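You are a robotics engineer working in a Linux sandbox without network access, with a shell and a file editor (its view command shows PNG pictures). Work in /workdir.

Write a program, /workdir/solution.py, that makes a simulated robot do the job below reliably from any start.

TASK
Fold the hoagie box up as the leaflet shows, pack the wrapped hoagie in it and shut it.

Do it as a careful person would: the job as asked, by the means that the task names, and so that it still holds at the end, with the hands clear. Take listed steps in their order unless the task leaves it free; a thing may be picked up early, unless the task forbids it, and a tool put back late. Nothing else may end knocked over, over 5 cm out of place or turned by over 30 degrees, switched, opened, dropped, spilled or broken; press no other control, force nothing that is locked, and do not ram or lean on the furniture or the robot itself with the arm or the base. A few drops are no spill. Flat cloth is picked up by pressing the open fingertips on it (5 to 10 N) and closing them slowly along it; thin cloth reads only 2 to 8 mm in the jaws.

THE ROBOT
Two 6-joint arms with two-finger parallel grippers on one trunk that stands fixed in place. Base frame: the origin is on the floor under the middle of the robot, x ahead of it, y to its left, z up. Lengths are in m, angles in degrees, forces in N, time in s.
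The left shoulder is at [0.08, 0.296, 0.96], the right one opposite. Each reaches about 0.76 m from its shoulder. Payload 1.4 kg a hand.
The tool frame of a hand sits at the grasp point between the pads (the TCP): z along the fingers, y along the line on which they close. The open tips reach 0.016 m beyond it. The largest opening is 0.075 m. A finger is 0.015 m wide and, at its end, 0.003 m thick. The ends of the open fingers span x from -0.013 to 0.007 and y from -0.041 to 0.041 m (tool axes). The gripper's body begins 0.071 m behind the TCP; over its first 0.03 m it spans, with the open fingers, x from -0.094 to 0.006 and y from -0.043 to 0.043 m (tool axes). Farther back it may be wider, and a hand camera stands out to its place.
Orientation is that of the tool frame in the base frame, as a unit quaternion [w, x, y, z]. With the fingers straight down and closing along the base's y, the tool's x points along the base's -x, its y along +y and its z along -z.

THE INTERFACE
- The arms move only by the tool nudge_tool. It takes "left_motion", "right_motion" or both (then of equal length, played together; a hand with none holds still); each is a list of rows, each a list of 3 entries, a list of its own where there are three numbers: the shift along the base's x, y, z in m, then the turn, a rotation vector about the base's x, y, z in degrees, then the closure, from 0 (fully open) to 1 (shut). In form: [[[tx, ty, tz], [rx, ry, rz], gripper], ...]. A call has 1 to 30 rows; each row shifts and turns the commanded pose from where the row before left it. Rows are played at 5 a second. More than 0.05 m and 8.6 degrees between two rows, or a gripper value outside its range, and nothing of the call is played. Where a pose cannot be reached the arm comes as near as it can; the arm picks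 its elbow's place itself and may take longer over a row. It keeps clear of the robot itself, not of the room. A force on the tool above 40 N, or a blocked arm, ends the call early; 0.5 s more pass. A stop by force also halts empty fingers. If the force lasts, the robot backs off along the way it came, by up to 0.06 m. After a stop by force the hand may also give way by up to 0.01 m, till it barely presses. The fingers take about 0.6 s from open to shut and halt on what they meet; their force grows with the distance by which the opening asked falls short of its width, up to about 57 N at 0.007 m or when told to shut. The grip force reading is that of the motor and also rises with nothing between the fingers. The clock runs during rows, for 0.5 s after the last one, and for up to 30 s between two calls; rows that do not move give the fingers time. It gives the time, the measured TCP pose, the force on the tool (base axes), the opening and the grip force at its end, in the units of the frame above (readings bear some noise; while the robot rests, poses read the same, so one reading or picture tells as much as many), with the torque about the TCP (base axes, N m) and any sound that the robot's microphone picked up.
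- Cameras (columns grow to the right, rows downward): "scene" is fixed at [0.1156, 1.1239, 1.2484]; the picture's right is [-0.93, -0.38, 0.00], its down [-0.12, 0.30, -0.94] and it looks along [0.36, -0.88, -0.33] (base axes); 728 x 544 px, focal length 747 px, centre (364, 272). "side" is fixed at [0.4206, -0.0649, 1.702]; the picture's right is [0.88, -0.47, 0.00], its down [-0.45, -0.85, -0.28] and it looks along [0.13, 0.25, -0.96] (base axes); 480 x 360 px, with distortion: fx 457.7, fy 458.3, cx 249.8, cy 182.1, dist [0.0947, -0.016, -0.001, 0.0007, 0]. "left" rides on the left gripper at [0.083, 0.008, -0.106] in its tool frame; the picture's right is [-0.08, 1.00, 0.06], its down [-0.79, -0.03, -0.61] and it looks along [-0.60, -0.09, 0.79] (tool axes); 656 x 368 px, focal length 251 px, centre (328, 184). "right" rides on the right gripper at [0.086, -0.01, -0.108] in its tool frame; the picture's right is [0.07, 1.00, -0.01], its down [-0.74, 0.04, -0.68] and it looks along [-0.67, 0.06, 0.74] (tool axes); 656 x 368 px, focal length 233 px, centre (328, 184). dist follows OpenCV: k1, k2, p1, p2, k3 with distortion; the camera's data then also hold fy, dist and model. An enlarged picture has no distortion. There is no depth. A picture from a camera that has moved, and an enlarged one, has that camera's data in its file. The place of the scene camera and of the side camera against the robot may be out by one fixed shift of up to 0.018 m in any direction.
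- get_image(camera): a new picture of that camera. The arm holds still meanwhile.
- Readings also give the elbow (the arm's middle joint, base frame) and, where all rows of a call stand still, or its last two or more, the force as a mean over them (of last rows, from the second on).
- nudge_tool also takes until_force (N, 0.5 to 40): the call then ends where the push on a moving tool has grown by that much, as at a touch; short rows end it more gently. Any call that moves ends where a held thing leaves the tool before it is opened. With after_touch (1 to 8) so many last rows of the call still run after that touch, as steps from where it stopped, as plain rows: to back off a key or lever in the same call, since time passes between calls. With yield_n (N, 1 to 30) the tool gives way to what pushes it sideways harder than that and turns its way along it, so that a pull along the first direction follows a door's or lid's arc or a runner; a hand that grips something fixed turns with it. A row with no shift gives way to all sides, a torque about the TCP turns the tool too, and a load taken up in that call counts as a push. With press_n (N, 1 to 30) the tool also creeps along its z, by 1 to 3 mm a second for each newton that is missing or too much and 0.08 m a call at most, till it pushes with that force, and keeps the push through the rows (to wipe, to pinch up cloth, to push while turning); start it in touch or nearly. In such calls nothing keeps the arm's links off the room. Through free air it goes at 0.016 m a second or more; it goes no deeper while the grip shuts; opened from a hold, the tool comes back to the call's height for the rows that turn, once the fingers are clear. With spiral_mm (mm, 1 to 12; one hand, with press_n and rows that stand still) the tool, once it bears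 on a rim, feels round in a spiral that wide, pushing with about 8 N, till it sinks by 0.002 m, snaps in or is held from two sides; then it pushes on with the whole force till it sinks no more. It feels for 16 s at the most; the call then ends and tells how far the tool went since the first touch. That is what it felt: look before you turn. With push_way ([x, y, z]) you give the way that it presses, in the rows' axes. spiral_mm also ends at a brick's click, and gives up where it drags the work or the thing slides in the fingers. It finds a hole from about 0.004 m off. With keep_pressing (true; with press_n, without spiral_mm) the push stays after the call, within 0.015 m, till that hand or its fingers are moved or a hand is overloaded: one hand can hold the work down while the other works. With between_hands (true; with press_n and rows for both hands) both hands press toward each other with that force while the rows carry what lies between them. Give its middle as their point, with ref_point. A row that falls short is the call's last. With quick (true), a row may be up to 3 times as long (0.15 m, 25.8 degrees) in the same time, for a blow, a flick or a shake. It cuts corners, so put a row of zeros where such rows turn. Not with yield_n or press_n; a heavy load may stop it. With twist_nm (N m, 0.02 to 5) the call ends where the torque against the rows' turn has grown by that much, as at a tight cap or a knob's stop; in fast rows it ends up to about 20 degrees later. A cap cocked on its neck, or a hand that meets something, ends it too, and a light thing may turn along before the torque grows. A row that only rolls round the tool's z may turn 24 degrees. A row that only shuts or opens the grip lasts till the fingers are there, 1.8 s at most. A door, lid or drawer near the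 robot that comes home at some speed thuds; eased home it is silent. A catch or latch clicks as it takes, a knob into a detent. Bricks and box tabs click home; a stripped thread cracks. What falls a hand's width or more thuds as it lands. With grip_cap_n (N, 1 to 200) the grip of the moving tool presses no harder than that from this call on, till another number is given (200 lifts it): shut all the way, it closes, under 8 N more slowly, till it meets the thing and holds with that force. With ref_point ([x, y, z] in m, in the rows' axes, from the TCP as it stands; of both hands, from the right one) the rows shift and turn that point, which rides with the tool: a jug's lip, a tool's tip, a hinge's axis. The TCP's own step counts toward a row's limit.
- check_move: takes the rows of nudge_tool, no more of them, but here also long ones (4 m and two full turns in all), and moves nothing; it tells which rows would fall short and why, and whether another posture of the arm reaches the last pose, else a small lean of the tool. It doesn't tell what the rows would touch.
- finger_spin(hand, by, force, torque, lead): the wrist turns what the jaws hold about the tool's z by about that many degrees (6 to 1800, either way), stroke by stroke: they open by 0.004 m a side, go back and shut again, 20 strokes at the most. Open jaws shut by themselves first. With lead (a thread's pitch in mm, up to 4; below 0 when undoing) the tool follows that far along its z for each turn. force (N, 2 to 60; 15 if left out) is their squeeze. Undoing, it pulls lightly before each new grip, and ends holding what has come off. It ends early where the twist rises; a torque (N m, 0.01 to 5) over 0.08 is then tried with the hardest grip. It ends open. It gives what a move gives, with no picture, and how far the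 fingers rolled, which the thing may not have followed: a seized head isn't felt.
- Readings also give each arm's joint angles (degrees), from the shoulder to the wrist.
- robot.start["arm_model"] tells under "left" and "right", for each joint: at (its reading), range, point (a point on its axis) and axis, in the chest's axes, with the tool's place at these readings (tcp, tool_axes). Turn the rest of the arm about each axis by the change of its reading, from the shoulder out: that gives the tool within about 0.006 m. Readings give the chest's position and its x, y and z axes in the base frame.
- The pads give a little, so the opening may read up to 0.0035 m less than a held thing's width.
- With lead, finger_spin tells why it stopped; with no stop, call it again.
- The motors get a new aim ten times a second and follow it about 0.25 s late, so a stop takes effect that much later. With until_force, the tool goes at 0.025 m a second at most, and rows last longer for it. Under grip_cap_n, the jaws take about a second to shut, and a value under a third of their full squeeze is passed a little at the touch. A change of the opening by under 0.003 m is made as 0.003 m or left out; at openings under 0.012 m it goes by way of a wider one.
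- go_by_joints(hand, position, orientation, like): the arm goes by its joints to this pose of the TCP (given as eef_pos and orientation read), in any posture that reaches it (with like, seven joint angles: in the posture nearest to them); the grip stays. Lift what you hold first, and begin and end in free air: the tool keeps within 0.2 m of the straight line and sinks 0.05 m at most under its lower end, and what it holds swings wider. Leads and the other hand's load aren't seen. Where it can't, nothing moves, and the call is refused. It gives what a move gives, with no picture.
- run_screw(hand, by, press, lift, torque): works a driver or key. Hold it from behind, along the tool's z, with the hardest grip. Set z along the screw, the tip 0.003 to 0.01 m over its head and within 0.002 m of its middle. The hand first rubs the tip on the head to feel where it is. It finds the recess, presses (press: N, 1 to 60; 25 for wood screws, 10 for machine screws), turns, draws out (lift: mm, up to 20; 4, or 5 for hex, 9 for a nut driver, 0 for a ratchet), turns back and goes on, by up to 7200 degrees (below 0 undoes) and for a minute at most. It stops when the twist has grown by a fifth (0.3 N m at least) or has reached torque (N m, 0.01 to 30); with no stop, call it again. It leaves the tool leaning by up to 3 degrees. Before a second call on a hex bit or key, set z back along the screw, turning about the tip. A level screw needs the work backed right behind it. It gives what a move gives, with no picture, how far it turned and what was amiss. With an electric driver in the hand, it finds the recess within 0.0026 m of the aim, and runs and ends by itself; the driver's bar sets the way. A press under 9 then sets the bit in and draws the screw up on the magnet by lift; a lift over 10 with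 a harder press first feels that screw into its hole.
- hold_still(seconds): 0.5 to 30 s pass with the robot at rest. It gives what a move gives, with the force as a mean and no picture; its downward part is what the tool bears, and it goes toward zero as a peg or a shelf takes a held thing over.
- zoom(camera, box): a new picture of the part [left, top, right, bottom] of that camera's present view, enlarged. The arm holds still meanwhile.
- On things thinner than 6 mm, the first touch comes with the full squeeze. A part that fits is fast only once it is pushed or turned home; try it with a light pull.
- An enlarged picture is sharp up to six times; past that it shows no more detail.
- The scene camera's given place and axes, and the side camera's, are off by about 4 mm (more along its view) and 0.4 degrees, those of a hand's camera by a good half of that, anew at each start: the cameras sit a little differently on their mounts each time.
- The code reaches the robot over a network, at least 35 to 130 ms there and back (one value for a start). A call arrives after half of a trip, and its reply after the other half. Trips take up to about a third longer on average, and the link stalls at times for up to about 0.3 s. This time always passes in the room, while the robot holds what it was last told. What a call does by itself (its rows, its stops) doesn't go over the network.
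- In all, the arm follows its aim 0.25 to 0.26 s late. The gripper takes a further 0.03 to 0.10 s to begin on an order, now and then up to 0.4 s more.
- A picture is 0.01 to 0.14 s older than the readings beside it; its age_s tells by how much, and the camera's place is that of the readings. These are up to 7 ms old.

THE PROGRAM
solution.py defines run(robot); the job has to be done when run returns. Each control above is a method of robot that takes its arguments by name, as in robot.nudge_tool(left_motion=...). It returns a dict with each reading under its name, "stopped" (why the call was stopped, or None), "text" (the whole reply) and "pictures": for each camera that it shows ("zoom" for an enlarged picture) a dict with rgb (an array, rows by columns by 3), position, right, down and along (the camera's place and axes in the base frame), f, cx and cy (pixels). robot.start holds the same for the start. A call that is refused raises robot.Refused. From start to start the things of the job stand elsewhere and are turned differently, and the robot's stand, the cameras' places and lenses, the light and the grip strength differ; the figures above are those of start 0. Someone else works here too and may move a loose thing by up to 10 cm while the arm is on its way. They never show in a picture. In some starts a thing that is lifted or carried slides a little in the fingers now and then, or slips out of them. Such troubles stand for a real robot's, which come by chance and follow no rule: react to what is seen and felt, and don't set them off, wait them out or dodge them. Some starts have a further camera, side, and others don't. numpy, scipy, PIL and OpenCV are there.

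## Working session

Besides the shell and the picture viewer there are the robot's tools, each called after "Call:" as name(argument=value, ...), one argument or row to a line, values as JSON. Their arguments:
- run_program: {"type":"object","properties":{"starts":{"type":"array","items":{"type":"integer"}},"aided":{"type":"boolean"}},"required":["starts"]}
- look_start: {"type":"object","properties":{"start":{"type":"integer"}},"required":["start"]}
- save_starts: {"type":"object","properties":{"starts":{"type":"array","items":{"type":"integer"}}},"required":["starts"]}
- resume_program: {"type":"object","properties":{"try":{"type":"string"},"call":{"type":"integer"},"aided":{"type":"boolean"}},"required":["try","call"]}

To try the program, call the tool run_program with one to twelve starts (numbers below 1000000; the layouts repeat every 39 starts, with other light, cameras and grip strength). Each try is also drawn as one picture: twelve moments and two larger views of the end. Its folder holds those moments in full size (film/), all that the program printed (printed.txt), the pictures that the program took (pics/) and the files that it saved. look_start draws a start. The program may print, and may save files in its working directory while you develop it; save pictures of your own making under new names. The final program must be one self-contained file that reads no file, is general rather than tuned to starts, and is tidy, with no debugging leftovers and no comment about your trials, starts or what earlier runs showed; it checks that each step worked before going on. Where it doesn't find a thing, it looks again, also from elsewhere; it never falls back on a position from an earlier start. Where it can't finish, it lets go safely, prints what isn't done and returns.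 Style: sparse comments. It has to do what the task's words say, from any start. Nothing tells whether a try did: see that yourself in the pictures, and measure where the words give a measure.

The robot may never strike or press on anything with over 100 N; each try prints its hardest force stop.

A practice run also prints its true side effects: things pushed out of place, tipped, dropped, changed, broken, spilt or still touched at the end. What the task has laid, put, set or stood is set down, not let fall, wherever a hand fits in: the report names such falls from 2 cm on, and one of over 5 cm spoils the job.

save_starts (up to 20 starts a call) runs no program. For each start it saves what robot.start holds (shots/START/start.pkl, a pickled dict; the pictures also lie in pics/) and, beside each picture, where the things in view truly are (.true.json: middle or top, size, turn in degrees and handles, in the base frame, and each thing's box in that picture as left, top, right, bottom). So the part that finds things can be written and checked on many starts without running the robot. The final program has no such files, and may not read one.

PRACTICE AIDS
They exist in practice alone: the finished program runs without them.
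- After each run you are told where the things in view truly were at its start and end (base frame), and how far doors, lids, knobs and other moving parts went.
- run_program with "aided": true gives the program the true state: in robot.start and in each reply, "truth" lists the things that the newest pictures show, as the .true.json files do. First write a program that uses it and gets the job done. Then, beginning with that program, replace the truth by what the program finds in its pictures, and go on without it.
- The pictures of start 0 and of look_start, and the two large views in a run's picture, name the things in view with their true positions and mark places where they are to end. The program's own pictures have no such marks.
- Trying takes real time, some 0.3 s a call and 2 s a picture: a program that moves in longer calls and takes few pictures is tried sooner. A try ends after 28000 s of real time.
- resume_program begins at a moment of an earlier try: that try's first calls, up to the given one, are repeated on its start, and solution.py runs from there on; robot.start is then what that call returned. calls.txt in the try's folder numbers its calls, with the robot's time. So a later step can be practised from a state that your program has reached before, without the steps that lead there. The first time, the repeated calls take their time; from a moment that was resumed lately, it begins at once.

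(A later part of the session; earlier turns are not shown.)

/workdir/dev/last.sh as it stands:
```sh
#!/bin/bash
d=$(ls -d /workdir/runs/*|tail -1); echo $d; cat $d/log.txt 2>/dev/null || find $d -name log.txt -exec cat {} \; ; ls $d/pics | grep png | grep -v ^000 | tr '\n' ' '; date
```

Call:
resume_program(
  try="045_start10",
  call=50,
  aided=true,
)

```text
start 10: the program crashed; ended at 171 s after 33 calls; force stops 0; side effects: hoagie box front is still touched; picture: runs/046_start10/film.png
truly, at the start (base frame, m): hoagie box middle [0.439, 0.093, 0.732], turned -92.0 degrees; wrapped hoagie middle [0.616, -0.139, 0.753], turned -10.0 degrees; hoagie box inside top [0.443, 0.093, 0.733], turned -92.0 degrees; hoagie box right front ear middle [0.353, -0.04, 0.732], turned to -0.0 degrees (shut 90.0, open 0.0); hoagie box right inner wall middle [0.432, -0.12, 0.732], turned to 0.0 degrees (shut 90.0, open 0.0); hoagie box right wall top middle [0.433, -0.087, 0.732], turned to 0.0 degrees (shut 90.0, open 0.0); hoagie box right outer wall middle [0.435, -0.053, 0.732], turned to 0.0 degrees (shut 90.0, open 0.0); hoagie box left front ear middle [0.362, 0.231, 0.732], turned to -0.0 degrees (shut 90.0, open 0.0); hoagie box front wall middle [0.357, 0.096, 0.732], turned to -0.0 degrees (shut 90.0, open 0.0); hoagie box left outer wall middle [0.444, 0.24, 0.732], turned to -0.0 degrees (shut 90.0, open 0.0); hoagie box right back ear middle [0.516, -0.045, 0.732], turned to 0.0 degrees (shut 90.0, open 0.0); hoagie box left wall top middle [0.445, 0.273, 0.732], turned to 0.0 degrees (shut 90.0, open 0.0); hoagie box left inner wall middle [0.446, 0.307, 0.732], turned to 0.0 degrees (shut 90.0, open 0.0); hoagie box left back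 ear middle [0.525, 0.226, 0.732], turned to 0.0 degrees (shut 90.0, open 0.0); hoagie box back wall middle [0.522, 0.09, 0.732], turned to -0.0 degrees (shut 90.0, open 0.0); hoagie box right lid wing middle [0.6, -0.039, 0.732], turned to 0.0 degrees (shut 90.0, open 0.0)
truly, at the end (base frame, m): hoagie box middle [0.445, 0.122, 0.732], turned -82.0 degrees; wrapped hoagie middle [0.616, -0.139, 0.753], turned -10.0 degrees; hoagie box inside top [0.449, 0.122, 0.733], turned -82.0 degrees; hoagie box front wall middle [0.388, 0.113, 0.761], turned to 79.1 degrees (shut 90.0, open 0.0); hoagie box left front ear middle [0.394, 0.233, 0.765], turned to 78.1 degrees (shut 90.0, open 0.0); hoagie box right front ear middle [0.407, -0.021, 0.76], turned to 1.4 degrees (shut 90.0, open 0.0); hoagie box left lid wing middle [0.495, 0.257, 0.842], turned to -3.2 degrees (shut 90.0, open 0.0); hoagie box left back ear middle [0.48, 0.263, 0.761], turned to -3.1 degrees (shut 90.0, open 0.0); hoagie box left outer wall middle [0.425, 0.267, 0.732], turned to 0.4 degrees (shut 90.0, open 0.0); hoagie box left inner wall middle [0.417, 0.326, 0.754], turned to -0.3 degrees (shut 90.0, open 0.0); hoagie box left wall top middle [0.42, 0.299, 0.734], turned to 36.2 degrees (shut 90.0, open 0.0); hoagie box right outer wall middle [0.466, -0.023, 0.732], turned to 0.9 degrees (shut 90.0, open 0.0); hoagie box back wall middle [0.498, 0.129, 0.762], turned to 89.3 degrees (shut 90.0, open 0.0); hoagie box right wall top middle [0.471, -0.057, 0.733], turned to 0.1 degrees (shut 90.0, open 0.0); hoagie box lid middle [0.511, 0.131, 0.842], turned to -14.6 degrees (shut 90.0, open 0.0); hoagie box right back ear middle [0.529, 0.001, 0.761], turned to -34.9 degrees (shut 90.0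, open 0.0)
truly, parts that move: hoagie box right front ear turns from 90 (shut) to 0 (open) degrees: -0 at the start, -0 to 1.4 on the way, 1.4 at the end; hoagie box right inner wall turns from 90 (shut) to 0 (open) degrees: 0 at the start, 0 to 0 on the way, 0 at the end; hoagie box right wall top turns from 90 (shut) to 0 (open) degrees: 0 at the start, 0 to 0.2 on the way, 0.1 at the end; hoagie box right outer wall turns from 90 (shut) to 0 (open) degrees: 0 at the start, 0 to 2.9 on the way, 0.9 at the end; hoagie box left front ear turns from 90 (shut) to 0 (open) degrees: -0 at the start, -0 to 137.5 on the way, 78.1 at the end; hoagie box front wall turns from 90 (shut) to 0 (open) degrees: -0 at the start, -0 to 92.4 on the way, 79.1 at the end; hoagie box left outer wall turns from 90 (shut) to 0 (open) degrees: -0 at the start, -0 to 3 on the way, 0.4 at the end; hoagie box right back ear turns from 90 (shut) to 0 (open) degrees: 0 at the start, -77.4 to 0 on the way, -34.9 at the end
Traceback (most recent call last):
  File "solution.py", line 276, in run
    b=Bot(robot); b.pic('side'); b.frame(); go(b)
                                            ~~^^^
  File "solution.py", line 295, in go
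    mv(b,s,[chainpose(a,M=.15) for a in (35,50,65,80,90)],step=15); b.st('90',[]); assert ang(b,'lo',90)>70
                                                                                          ^^^^^^^^^^^^^^^^^
AssertionError
```

```bash
cd /workdir && dev/last.sh | sed 's/ rbe=-4[0-9].[0-9]//; s/ lw=29.[0-9]//'
```

```text
/workdir/runs/046_start10
tipped t103.1 | B=82.6 Lid=-15.5 lbe=-35.3 | box[11 5 20] y-92 t15
pinch t106.6 | F=23.3 B=87.4 Lid=-16.7 lbe=-30.7 rbe=-29.2 | box[25 10 18] y-90 t16
F90 t112.0 | F=85.9 B=91.6 Lid=-16.5 rbe=-34.8 | box[24 15 1] y-89 t0
lfe t121.3 | F=86.5 B=91.6 Lid=-16.5 lfe=137.5 lbe=-34.8 rbe=-34.8 | box[0 0 1] y-89 t0
lfe t123.6 | F=86.5 B=91.6 Lid=-16.5 lfe=78.1 lbe=-34.8 rbe=-34.8 | box[0 0 1] y-89 t0
lbe t135.3 | F=87.4 B=119.0 Lid=-15.1 lfe=78.1 rbe=-34.9 lw=49.7 | box[-3 1 1] y-87 t0
lbe t137.7 | F=87.7 B=95.9 Lid=-15.1 lfe=78.1 lbe=-2.6 rbe=-34.9 | box[-5 1 1] y-86 t0
0.0021
wing t146.1 L[61 132 119] d[-1 -1 2] f[-2 -1 -0] | F=87.1 B=100.2 Lid=-10.4 lfe=78.1 lbe=-2.7 rbe=-34.9 lw=-16.7 | box[3 -0 1] y-87 t0
   SHORT left  row 3 (row 3: joint 4 at its end (1 is at the shoulder); short by 0.011 m and 0.0 degrees)
wing t149.1 | F=87.1 B=96.0 Lid=-13.0 lfe=78.1 lbe=-2.7 rbe=-34.9 lw=-3.3 | box[3 -0 1] y-87 t0
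lifted t152.7 | F=85.5 B=94.2 Lid=-13.1 lfe=78.1 lbe=-2.7 rbe=-34.9 ro=1.8 | box[3 4 6] y-85 t2
pinch t155.8 L[-23 220 48] d[3 -2 4] f[-0 0 -0] | F=90.1 B=92.5 Lid=-13.6 lfe=78.1 lbe=-2.8 rbe=-34.9 lo=2.9 lt=14.9 li=14.8 | box[3 2 9] y-85 t3
0.0021
down t158.9 L[-28 220 41] d[8 -15 20] f[1 4 -3] | F=89.5 B=92.5 Lid=-13.6 lfe=78.1 lbe=-2.8 rbe=-34.9 lo=2.9 ro=1.6 lt=19.5 li=13.6 | box[6 4 7] y-84 t7
68 t163.6 L[-45 183 75] d[25 -33 30] f[2 6 -8] | F=92.3 B=92.5 Lid=-13.6 lfe=78.1 lbe=-3.1 rbe=-34.9 lo=3.0 ro=2.9 lt=68.0 li=6.0 lw=-3.2 | box[5 6 26] y-81 t21
off t166.5 | F=79.1 B=89.3 Lid=-14.6 lfe=78.1 lbe=-3.1 rbe=-34.9 lt=35.4 lw=-3.2 | box[11 6 1] y-82 t0
90 t171.2 | F=79.1 B=89.3 Lid=-14.6 lfe=78.1 lbe=-3.1 rbe=-34.9 lt=36.2 lw=-3.2 | box[0 0 1] y-82 t0
072_side.png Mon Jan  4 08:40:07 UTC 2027
```

```bash
cd /workdir && ls && wc -l dev/*.py
```

```text
__pycache__
dev
pics
runs
shots
solution.py
start0
view
   60 dev/dry.py
   16 dev/e1.py
   42 dev/e10.py
   17 dev/e11.py
   32 dev/e12.py
   43 dev/e13.py
    9 dev/e14.py
   15 dev/e15.py
   15 dev/e16.py
    9 dev/e17.py
   34 dev/e18.py
   24 dev/e19.py
   28 dev/e2.py
   15 dev/e20.py
   13 dev/e21.py
   27 dev/e22.py
   11 dev/e3.py
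   17 dev/e4.py
   14 dev/e5.py
   21 dev/e6.py
   26 dev/e7.py
   37 dev/e8.py
   48 dev/e9.py
   22 dev/geo.py
   30 dev/kin.py
   14 dev/lay2.py
   17 dev/layout.py
  107 dev/lib0.py
  123 dev/model.py
   16 dev/mont.py
   36 dev/orient.py
   22 dev/rect.py
    8 dev/res.py
   16 dev/stats.py
   96 dev/steps.py
   40 dev/walls.py
 1120 total
```

```bash
cd /workdir && cat dev/lib0.py dev/kin.py
```

```text
import numpy as np, json, pickle
from scipy.spatial.transform import Rotation as Rot
LOG=open('log.txt','w')
def log(*a):
    print(*a,file=LOG,flush=True)
np.set_printoptions(formatter={'float_kind':lambda x:'%.0f'%x},linewidth=200)
def rv(v): return Rot.from_rotvec(np.radians(v)).as_matrix()
def Rz(a): return rv([0,0,a])
def Rx(a): return rv([a,0,0])
def Ry(a): return rv([0,a,0])
def q2R(q): return Rot.from_quat([q[1],q[2],q[3],q[0]]).as_matrix()
def logR(R): return np.degrees(Rot.from_matrix(R).as_rotvec())
DOWN=np.diag([-1.,1,-1])
def proj(cam,P):
    P=np.asarray(P,float)-np.array(cam['position'])
    return np.stack([cam['cx']+cam['f']*(P@cam['right'])/(P@cam['along']),cam['cy']+cam['f']*(P@cam['down'])/(P@cam['along'])],-1)
SH={'front wall':'F','back wall':'B','lid':'Lid','tuck flap':'T','left front ear':'lfe','right front ear':'rfe','left back ear':'lbe','right back ear':'rbe','left outer wall':'lo','right outer wall':'ro','left wall top':'lt','right wall top':'rt','left inner wall':'li','right inner wall':'ri','left lid wing':'lw','right lid wing':'rw'}
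REC=[]
class Bot:
    """poses are fingertip poses in mm in the box frame (z=0 table)"""
    def __init__(s,robot):
        s.robot=robot; s.r=robot.start; s.cmd={}; s.g={}
        s.scene=robot.start['pictures'].get('scene') if robot.start.get('pictures') else None
        for h in ('left','right'):
            s.cmd[h]=(np.array(s.r[h+'_eef_pos']),q2R(s.r[h+'_orientation'])); s.g[h]=float(np.clip(1-s.r[h+'_opening']/0.075,0,1))
        s.off={'left':np.zeros(3),'right':np.zeros(3)}
        s.z0=None
        if 'RESUME' in globals():
            s.z0=RESUME['z0']
            for h in SIDE: s.cmd[h]=tuple(map(np.array,RESUME[h][:2])); s.g[h]=RESUME[h][2]
        s.frame()
    def truth(s): return {t['name'].replace('hoagie box ',''):t for t in s.r.get('truth',[])}
    def frame(s):
        T=s.truth()
        if 'hoagie box' not in T:
            s.r={**s.r,**s.robot.get_image(camera='scene')}; T=s.truth()
        b=T['hoagie box']; s.o=np.array(b['centre'])-[0,0,0.0015]; y=b['yaw']+90
        pv=[T[k+' outer wall']['pivot'] for k in ('left','right') if k+' outer wall' in T]
        if len(pv)==2: d=np.subtract(*pv); y=np.degrees(np.arctan2(-d[0],d[1]))
        s.F=Rz((y+90)%180-90)
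        if s.z0 is None: s.z0=s.o[2]
        s.o[2]=s.z0
    def W(s,h,p,R):
        R=s.F@R; return s.o+s.F@(np.array(p,float)+s.off[h])/1000-R[:,2]*0.016,R
    def B(s,h,p,R): return s.F.T@(p+R[:,2]*0.016-s.o)*1000-s.off[h],s.F.T@R
    def at(s,h): return s.B(h,np.array(s.r[h+'_eef_pos']),q2R(s.r[h+'_orientation']))
    def aim(s,h): return s.B(h,*s.cmd[h])
    def sync(s,h): s.cmd[h]=(np.array(s.r[h+'_eef_pos']),q2R(s.r[h+'_orientation']))
    def go(s,left=None,right=None,step=25,turn=8,free=0,**kw):
        ways={h:w if isinstance(w,list) else [w] for h,w in (('left',left),('right',right)) if w is not None}
        n=max(len(w) for w in ways.values()); rows={h:[] for h in ways}
        for i in range(n):
            seg={}; k=1
            for h,w in ways.items():
                p,R,*g=w[min(i,len(w)-1)]
                p0,R0=s.cmd[h]
                if p is None: p=s.aim(h)[0]
                if R is None: R=s.aim(h)[1]
                p,R=s.W(h,p,R)
                if len(g)>1:
                    p,R=loaded(SIDE[h],p*1000+16*R[:,2],R,s.F@np.array(g[1],float)); p=p/1000-.016*R[:,2]
                g=g[0] if g else s.g[h]
                a=logR(R@R0.T); t0=p0+R0[:,2]*.016; t1=p+R[:,2]*.016
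                k=max(k,int(np.ceil(np.linalg.norm(t1-t0)*1000/step)),int(np.ceil(np.linalg.norm(a)/turn)))
                seg[h]=(t0,t1,R0,a,g); s.cmd[h]=(p,R); s.g[h]=g
            for h,(t0,t1,R0,a,g) in seg.items():
                P=[t0+(t1-t0)*j/k-(rv(a*j/k)@R0)[:,2]*.016 for j in range(k+1)]
                rows[h]+=[[(P[j+1]-P[j]).tolist(),(a/k).tolist(),float(g)] for j in range(k)]
        N=len(next(iter(rows.values())))
        for i in range(0,N,30):
            s.r=s.robot.nudge_tool(**{h+'_motion':r[i:i+30] for h,r in rows.items()},**kw)
            for k in s.r:
                if 'out of reach' in k: log('   SHORT',k[:5],s.r[k][:150]); s.sync(k.split()[0])
            if s.r['stopped']:
                log('   STOP',s.r['stopped'])
                for h in rows: s.sync(h)
                break
        REC.append({'t':s.r['t'],'z0':s.z0,**{h:(s.cmd[h],{k[len(h)+1:]:v for k,v in s.r.items() if k.startswith(h+'_')},s.g[h]) for h in SIDE}}); pickle.dump(REC,open('rec.pkl','wb'))
        return s.r
    def rel(s,h,d,**kw):
        p,R=s.aim(h); return s.go(**{h:(p+np.array(d,float),R)},**kw)
    def hint(s,**A): pass
    def wait(s,t=0.5): s.r=s.robot.hold_still(seconds=t)
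    def st(s,tag,hands=('left','right'),need=()):
        for cam in ('side','scene','left','right'):
            if all(k in s.truth() for k,v in SH.items() if v in need): break
            s.pic(cam)
        T=s.truth(); o=f"{tag} t{s.r['t']:.1f}"
        for h in hands: o+=f" {h[0].upper()}{s.at(h)[0]} d{s.aim(h)[0]-s.at(h)[0]} f{s.F.T@s.r[h+'_contact_force']}"
        o+=' | '+' '.join(f"{v}={T[k]['now']:.1f}" for k,v in SH.items() if k in T and abs(T[k]['now'])>=(1.5 if v!='Lid' else .2))
        if 'hoagie box' in T:
            b=T['hoagie box']; o+=f" | box{s.F.T@(np.array(b['centre'])-s.o)*1000} y{b['yaw']:.0f} t{b['tilt']}"
        for k in s.r:
            if 'sound' in k or 'heard' in k: o+=f' {k}:{s.r[k]}'
        log(o)
    def zoom(s,p,w=90,cam='scene'):
        if s.scene is None: s.scene=s.robot.get_image(camera='scene')['pictures']['scene']
        c=proj(s.scene,s.o+s.F@np.array(p,float)/1000)
        c=np.clip(c,[w*4/3,w],[728-w*4/3,544-w])
        s.robot.zoom(camera=cam,box=[int(c[0]-w*4/3),int(c[1]-w),int(c[0]+w*4/3),int(c[1]+w)])
    def pic(s,cam='scene'):
        s.r={**s.r,**s.robot.get_image(camera=cam)}; return s.r['pictures'][cam]

def radial(side,p,lean,yaw=0):
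    a=np.degrees(np.arctan2(p[1]-300*side,p[0]-60))
    return rv(np.array([np.sin(np.radians(a)),-np.cos(np.radians(a)),0])*lean)@Rz(a+yaw)@DOWN
def cs(a): return np.cos(np.radians(a)),np.sin(np.radians(a))
STIFF = np.array([80, 80, 80, 10, 10, 10.0])
MIR = np.diag([1., -1, 1])
SIDE = {'left': 1, 'right': -1}
UP = np.array([0, 0, 1.])


def arm_axes(side, tip, R):
    z = R[:, 2]
    wrist = tip - 182 * z - 44 * R[:, 0]
    foot = np.array([60, 300 * side, 960.])
    e = (wrist - foot) * [1, 1, 0]
    e /= np.linalg.norm(e)
    n = np.cross(UP, e)
    d = z - n * (z @ n)
    d /= np.linalg.norm(d)
    p4, p2 = wrist - 74 * d, foot + 20 * e
    L = min(np.linalg.norm(p4 - p2), 515)
    a = np.arctan2((p4 - p2)[2], (p4 - p2) @ e) + np.arccos((264 ** 2 + L * L - 252.3 ** 2) / (528 * L))
    p3 = p2 + 264 * (e * np.cos(a) + UP * np.sin(a))
    return np.array([foot, p2, p3, p4, wrist, wrist]), np.array([UP, n, n, n, np.cross(n, d), z])


def loaded(side, tip, R, force):
    """The aim at which the soft arm, held at this pose, pushes with this force."""
    pts, axes = arm_axes(side, tip, R)
    dq = np.cross(axes, tip - pts) @ force / 1000 / STIFF
    for c, a, q in list(zip(pts, axes, dq))[::-1]:
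        Q = rv(a * np.degrees(q))
        tip, R = c + Q @ (tip - c), Q @ R
    return tip, R
```

```bash
cd /workdir && cat dev/steps.py dev/walls.py dev/e21.py dev/e22.py
```

```text
def drag(b,x,y,yaw,pts=((0,140),(0,-140)),N=4,lean=8,Rs=None):
    o1=np.array([x,y,b.o[2]]); F1=Rz(yaw); W={}
    for h,p in zip(('left','right'),pts):
        p=np.array([*p,3.]); q=b.F.T@((o1-b.o)*1000+F1@p)
        R=b.F.T@radial(SIDE[h],b.o*1000+b.F@(p+q)/2,lean,-45*SIDE[h]) if Rs is None else Rs[h]
        W[h]=(p,q,R)
    b.go(**{h:[(p+[0,0,60],R,1),(p+[0,0,8],R,1)] for h,(p,q,R) in W.items()})
    b.go(**{h:(p,R,1,[0,0,-N]) for h,(p,q,R) in W.items()},step=6); b.st('drag down')
    a0={h:b.at(h)[0]-W[h][0] for h in W}; cor={h:np.zeros(3) for h in W}
    for it in range(3):
        b.go(**{h:(q+cor[h]+a0[h]*[1,1,0],R,1,(q-p)/np.linalg.norm(q-p)*N*.5+[0,0,-N]) for h,(p,q,R) in W.items()},step=10); b.st('  drag')
        e={h:(W[h][1]+a0[h]-b.at(h)[0])*[1,1,0] for h in W}
        if max(np.linalg.norm(v) for v in e.values())<4: break
        for h in W: cor[h]+=e[h]*.8
    b.go(**{h:[(b.at(h)[0]+[0,0,4],R,1),(b.at(h)[0]+[0,0,70],R,1)] for h,(p,q,R) in W.items()}); b.pic('side'); b.frame(); log('box',b.o*1000,logR(b.F)[2])
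HOLD=Ry(-10)@Rx(15)@Rz(90)@DOWN
HOLD2=Ry(-28)@Rx(15)@Rz(90)@DOWN
def mir(q,s): return q if s>0 else (MIR@q[0],MIR@q[1]@MIR,*q[2:3],*[MIR@f for f in q[3:]])
def hold(b,h,p,R,N=15,up=50):
    p=np.array([*p,4.]); b.go(**{h:[(p+[0,0,up],R,1),(p+[0,0,12],R,1)]})
    b.go(**{h:[(p,R,1),(p,R,1,[0,0,-N])]},step=8); b.st('hold',[h])
def unhold(b,h,up=60):
    p,R=b.at(h); b.go(**{h:[(p+[0,0,2],R,1),(p+[0,0,up],R,1)]})
def turned(pose,c,Q): return (c+Q@(pose[0]-c),Q@pose[1],*pose[2:])
def into(b,q,x,y,yaw):
    Q=b.F.T@Rz(yaw); return (b.F.T@([x,y,b.o[2]]-b.o)*1000+Q@q[0],Q@q[1],q[2])
def wing(w,B=0,M=0,d=26,g=1,piv=52.5,psi=28):
    c,s=cs(w); q=(np.array([176,104.8+d*c,1.5+d*s]),Rx(w)@Rz(psi)@Rx(-90)@DOWN,g)
    q=turned(q,np.array([piv,0,1.5]),Ry(-B))
    return (*q,Ry(-B)@[0,0,M*1000/(176-piv)])
def wingpose(th,piv=52.5,r=120,v=104,yaw=30,M=0,steep=0,d=None):
    c,s=cs(th); lean=np.interp(th,[45,90,150],[60,55,48]); d=np.interp(th,[130,178],[6,1]) if d is None else d
    R=Rz(yaw*np.interp(th,[20,90,120],[1,.2,0]))@Rx(-lean)@DOWN
    a=th+steep; f=M*1000/r/cs(steep)[0]*np.array([-cs(a)[1],0,cs(a)[0]])
    return np.array([piv+r*c+d*s,v,1.5+r*s-d*c]),R,1,f
def first(b,x,y,yaw):
    RP=Ry(np.interp(b.o[0],[.27,.34],[28,10]))@Rz(90)@DOWN; t=14; E=np.array([-67,0,0.]); psi=np.interp(b.o[0],[.25,.45],[6,24])
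    W=lambda *a:wing(*a,psi=psi); R=W(32)[1]; c,s=cs(psi)
    L=lambda k,g,z=0:turned((np.array([176-k*s,130+k*c,z]),R,g),E,Ry(-t))
    b.go(right=[([-90,-30,50],RP,1),([-100,-30,8],RP,1)],left=[L(80,.3,40),L(60,.3,8)])
    b.go(right=([-100,-30,-10],RP,1),step=5); b.st('seesaw',['right'])
    b.go(left=[L(0,.3,-3)],step=15); b.st('around',['left'])
    b.go(left=[L(0,1,-3)]); b.st('shut',[]); log(b.r['left_opening'],b.r['left_gripper_force'])
    b.go(right=[([-92,-30,50],RP,1)])
    b.go(left=W(50,6)[:3]); b.st('flat',['left'])
    hold(b,'right',(5,-30),Ry(-5)@Rx(15)@Rz(90)@DOWN,15,up=50)
    b.go(left=[W(50,t,.3) for t in (15,30,45,57)],step=15); b.st('B50',['left']); b.hint(B=20)
    b.go(left=[W(50,22)],step=15); unhold(b,'right')
    q=W(50,22)[:3]; q=(q[0]+[0,0,10],*q[1:])
    b.go(left=[q,into(b,q,x,y,yaw)]); b.st('carried',['left'])
    q=into(b,W(40,6),x,y,yaw)
    b.go(left=[q,(*q[:2],.5)]); b.go(left=(q[0]-50*q[1][:,2],q[1],.5)); b.st('open',[])
    b.pic('side'); b.frame(); log('box',b.o*1000,logR(b.F)[2])
def O(a,b,c): return Ry(a)@Rx(b)@Rz(c)@DOWN
OTH={'left':'right','right':'left'}; HAND={1:'left',-1:'right'}
def mv(b,s,Q,**kw): return b.go(**{HAND[s]:[mir(q,s) for q in Q]},**kw)
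def fpinch(phi=90,g=1,r=36,v=45,lean=20,N=0,tilt=0,roll=0,pitch=None):
    """left-hand pinch of the front wall"""
    c,s=cs(phi); q=(np.array([-52.5-r*c,v,1.5+r*s]),O(phi-90 if pitch is None else pitch,-lean,-90),g)
    q=turned(turned(q,np.array([52.5,0,0.]),Ry(tilt)),np.array([0,247,0.]),Rx(-roll))
    return (*q,np.array([0,0,-N]))
def earpose(w,th,e,r=30,l=30,d=7,M=0,up=0):
    c,s=cs(th); rr=np.array([w*c,0,s]); n=np.array([-w*s,0,c]); v=np.array([0,1.,0]); C,S=cs(e); t=C*n-S*v
    R=O(8,-20,90) if w<0 else O(-25,-30,90)
    return np.array([52.5*w,112.4,1.5])+r*rr+l*(C*v+S*n)-d*t-up*R[:,2],R,1,t*M*1000/l
def ear(b,s,w,th,end=148,wait=3,e0=0):
    P=lambda e,**k:earpose(w,th,e,**k); k='lr'[s<0]+'bf'[w<0]+'e'; h=HAND[s]
    mv(b,s,[P(e0,l=80,d=25,r=90),P(e0,l=75,d=22,r=35),P(e0,d=20,r=35)])
    mv(b,s,[P(e,M=.08) for e in np.linspace(e0,end,7)],step=12); wait and b.wait(wait); b.st(k,[],need=[k])
    mv(b,s,[P(110,M=.04),P(70),P(65,up=70)],step=15); b.st(k,[],need=[k])
def chainpose(al,be=0,rho=40,M=0,u=-15,back=130):
    ph=min(be,90); D=lambda a:np.array([0,*cs(a)])
    A=np.array([u,115.7,1.5])+61.1*D(al)+6.7*D(al+ph)+rho*D(al+be)-4*D(al+be+90)
    lean=np.interp(al+be,[30,90,180,270],[58,42,18,0]); R=O(np.interp(al,[20,60],[0,-32]),-lean,0)
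    w=np.clip((back-A[1])/R[1,1],0,75) if be else 0
    return A+R[:,1]*w/2,R,1-w/75,D(al+be+90)*M*1000/(rho+(0 if be else 68))
def wingpinch(B,w=0,g=1,l=28,r=120,lean=45,back=0):
    R=O(0,-lean,90); q=(np.array([52.5,104.8+l,1.5+r])-back*R[:,2],R,g)
    return turned(turned(q,np.array([52.5,104.8,0]),Rz(w)),np.array([52.5,0,1.5]),Ry(90-B))
def ang(b,k,d):
    return {SH.get(n):t.get('now') for n,t in b.truth().items()}.get(k,d)
def chainpinch(al,be=0,g=1,rho=40,back=0,u=-10,M=0,up=0):
    D=lambda a:np.array([0,*cs(a)]); R=Rx(al+be-90)@Ry(np.interp(al,[20,70],[0,-30]))@DOWN
    return np.array([u,115.7,1.5+up])+64*D(al)+(rho+4)*D(al+be)-back*R[:,2],R,g,D(al+be+90)*M*1000/(rho+68)
def hardpose(t,M=0,r=48,v=80):
    c,s=cs(t); d=np.interp(t,[110,170],[7,2])
    R=Rz(np.interp(t,[70,110],[-10,5]))@Rx(-np.interp(t,[90,150],[55,35]))@DOWN
    return np.array([52.5+r*c+d*s,v,1.5+r*s-d*c]),R,1,M*1000/r*np.array([-s,0,c])
def chainup(b,s,F=85):
    P=chainpinch; h=HAND[s]; o=HAND[-s]; R=P(0,32)[1]
    b.go(**{h:[mir(q,s) for q in (([-20,270,90],R,.3),([-20,280,36],R,.3))],o:[mir(fpinch(F,tilt=5,roll=5),-s)]}); b.st('lifted',[])
    mv(b,s,[([-20,228,36],R,.3),([-20,218,52],R,.3)],step=15); mv(b,s,[([-20,218,52],R,1)]); b.st('pinch',[h]); log(b.r[h+'_opening'])
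    assert b.r[h+'_opening']>.001 or not b.r['t']
    b.go(**{h:[mir(P(30,M=.15,u=-20),s)],o:[mir(fpinch(F,N=3),-s)]},step=8); mv(b,-s,[fpinch(F,N=10)],step=10); b.st('down',[h]); b.frame()
    mv(b,s,[P(a,M=.15,u=-20) for a in (50,68)],step=15); b.wait(2); b.st('68',[h])
    mv(b,s,[P(45,u=-20),P(45,g=.4,u=-20)]); mv(b,s,[P(45,g=.4,back=45,u=-20)]); b.st('off',[]); b.frame(); b.hint(**{'lr'[s<0]+'o':33})
def back(b,B0):
    L=lambda t,**k:wingpose(t,**{'r':92,'v':98,'yaw':22,**k}); b.hint(B=B0)
    hold(b,'right',(-36,-15),O(-46,20,95),16,up=90)
    b.go(left=[L(B0+20,v=200),L(B0-10,v=180,r=80),L(B0-10)]); b.st('under',['left'])
    b.go(left=[L(t,M=.3) for t in np.linspace(B0,130,9)],step=20); b.st('130',['left'],need='B')
    b.go(left=[L(142,M=.75)],step=10); b.st('142',['left'],need='B'); S=78
    b.zoom([0,0,60],150)
    b.go(left=[L(t,M=.3*max(t-S,0)/(135-S)) for t in np.linspace(135,S-15,6)]+[L(S-15,v=185,r=120)],step=20); b.st('off',[],need='B'); b.hint(B=S)
    unhold(b,'right')
def fgrip(tilt,phi,g=1,r=36,v=-45,lean=20,N=0):
    (c,s),(C,S)=cs(tilt),cs(phi)
    return np.array([52.5-105*c-r*C,v,1.5+105*s+r*S]),O(phi-90,lean,90),g,np.array([0,0,-N])
def tipF(b,B0):
    L=lambda t,**k:wingpose(t,**{'r':172,'v':75,'yaw':34,'d':-7,**k}); T=23
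    b.go(left=[L(B0+15,v=190,r=185),L(B0+15)],right=[fgrip(T,50,.1,r=120)]); b.go(left=[L(t) for t in (B0-15,46)]); b.st('tipped',['left'])
    q=fgrip(T,T); R=fgrip(0,50)[1]
    b.go(right=[(fgrip(T,T+10,r=85)[0],R,.1),(q[0],R,.1)],step=15); b.zoom([0,0,60],150)
    b.go(right=[(q[0],R,1)]); b.st('pinch',['right']); log(b.r['right_opening'])
    b.go(left=[L(B0,v=130,r=200),([30,230,170],O(-15,-40,0),1)])
    b.go(right=[fgrip(12,60,N=3),fgrip(4,72,N=3),fgrip(0,85,N=5),fgrip(0,98,N=5)],step=12); b.st('F90',['right'],need='F'); b.zoom([0,0,60],150)
    b.go(right=[fgrip(0,68),fgrip(0,68,.4)]); b.go(right=fgrip(0,68,.4,r=100)); b.st('off',[])
def frontpose(t,M=0,r=48,v=-60):
    c,s=cs(t); d=np.interp(t,[20,90,175],[10,4,0])
    R=O(np.interp(t,[40,100],[-28,-15]),38,100)
    return np.array([-52.5-r*c-d*s,v,1.5+r*s-d*c]),R,1,M*1000/r*np.array([s,0,c])
def front(b,F0):
    P=frontpose; q=P(F0-12); b.hint(F=F0)
    hold(b,'left',(28,50),O(-12,-20,-90),24,up=80)
    b.go(right=[(q[0]+[-20,-10,70],q[1],1),(q[0]+[-20,-10,0],q[1],1),q]); b.st('under',['right'])
    b.go(right=[P(t,M=.3) for t in np.linspace(F0,130,6)],step=12); b.st('130',['right'],need='F'); S=86
    b.go(right=[P(141,M=.55)],step=12); b.st('141',['right'],need='F')
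    b.zoom([0,0,60],120)
    b.go(right=[P(t,M=.3*max(t-S,0)/(135-S)) for t in np.linspace(135,S-20,6)],step=12); q=P(S-20); b.hint(F=S)
    b.go(right=[(q[0]+[-15,-20,60],q[1],1)]); b.st('off',[])
    p,R=b.at('left'); b.go(left=[(p+[0,0,2],R,1),(p+[-20,10,80],R,1)]); b.st('done',[],need='FB')
def walls(b):
    b.go(left=([60,220,110],wingpose(30)[1],1))
    back(b,17)
    tipF(b,78); b.pic('side'); b.frame()
    front(b,52)
def run(robot):
    b=Bot(robot); b.pic('side'); b.frame(); go(b)
def go(b):
    L=lambda t,**k:wingpose(t,**{'r':92,'v':98,'yaw':22,**k}); S=72; s=1; H=lambda t,M=0:hardpose(t,M,r=68,v=75)
    b.hint(B=S,lw=30)
    b.go(left=[L(t,M=.3*max(t-S,0)/(135-S)) for t in np.linspace(135,S-12,6)]+[H(58)],step=20); b.st('off',['left'],need='B')
    b.go(left=[H(t,M=.3*(t-S)/65) for t in (75,90,105,120,135)],step=12); b.st('135',['left'],need='B'); b.frame()
    for t,M in ((142,.6),(148,.9),(152,1.2),(154,1.5),(156,1.8)):
        b.go(left=[H(t,M)],step=8); b.st(str(t),need='B'); B=ang(b,'B',160); assert B>130
        if B>152: break
    b.wait(8); b.zoom([0,0,40],130); b.st('held',[],need='B')
    b.go(left=[H(145,.4)]+[H(t,M=.3*max(t-92,0)/60) for t in (130,110,90,72)],step=10); b.st('off',[],need='B'); b.hint(B=92)
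    b.go(left=[([85,185,65],O(-8,-55,0),1),([0,230,130],O(-8,-40,0),1)]); unhold(b,'right'); b.st('off',[],need='B')
def run(robot):
    b=Bot(robot); b.pic('side'); b.frame(); go(b)
def go(b):
    s=1; B0=86; b.hint(B=95,Lid=-15,lw=30,lbe=-40,rbe=-44)
    L=lambda t,**k:wingpose(t,**{'r':172,'v':75,'yaw':34,'d':-7,**k}); T=23
    b.go(left=[L(B0+15,v=190,r=185),L(B0+15)],right=[fgrip(T,50,.1,r=120)]); b.go(left=[L(t) for t in (B0-15,B0-28)]); b.st('tipped',[]); b.hint(B=65)
    q=fgrip(T,T); R=fgrip(0,50)[1]
    b.go(right=[(fgrip(T,T+10,r=85)[0],R,.1),(q[0],R,.1)],step=15)
    b.go(right=[(q[0],R,1)]); b.st('pinch',[]); assert b.r['right_opening']>.001 or not b.r['t']
    b.go(left=[L(B0+10,v=130,r=200),([-20,210,150],O(0,-20,45),1)]); b.hint(B=88)
    b.go(right=[fgrip(12,60,N=3),fgrip(4,72,N=3),fgrip(0,85,N=5),fgrip(0,94,N=10)],step=12); b.st('F90',[],need='F'); b.hint(F=90); b.frame()
    ear(b,s,-1,90,end=122); b.hint(lfe=80)
    mv(b,s,[([20,210,110],O(-25,-30,90),1)]); B=ang(b,'B',88); b.hint(B=B); b.frame()
    ear(b,s,1,B,end=135,e0=-38); b.hint(lbe=80); B=ang(b,'B',85); b.frame()
    W=wingpinch
    mv(b,s,[([-10,180,130],O(-15,-35,90),1),W(B-5,25,.3,back=55),W(B-5,25,.3)]); mv(b,s,[W(B-5,25)]); log(b.r['left_opening'])
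    mv(b,s,[W(85,0),W(90,-14)]); b.wait(2); b.st('wing',['left'])
    mv(b,s,[W(85,-5),W(85,-5,.3)]); mv(b,s,[W(85,-5,.3,back=60)]); b.st('wing',[]); b.hint(B=90,lw=0)
    chainup(b,s)
    q=chainpose(15); mv(b,s,[(q[0]+[0,45,10],q[1],1),q])
    mv(b,s,[chainpose(a,M=.15) for a in (35,50,65,80,90)],step=15); b.st('90',[]); assert ang(b,'lo',90)>70
    C=lambda e,**k:chainpose(90,e,M=.15,back=np.interp(e,[110,150],[128,120]),**k)
    mv(b,s,[C(e) for e in (20,45,70,90)],step=12); b.st('roll',['left'])
    b.go(right=[fgrip(0,93,N=10)])
    for e in (110,130,155): mv(b,s,[C(e)],step=12); b.st(str(e),['left'])
    q=chainpose(90,180,back=117); mv(b,s,[(*q[:2],1)],step=12); b.st('180',['left']); log(b.r['left_opening'])
    mv(b,s,[(*q[:2],.5)]); b.st('loose',[]); b.go(right=[fgrip(0,88),fgrip(0,88,.5)]); b.st('free',[]); b.zoom([0,110,50],60)
```

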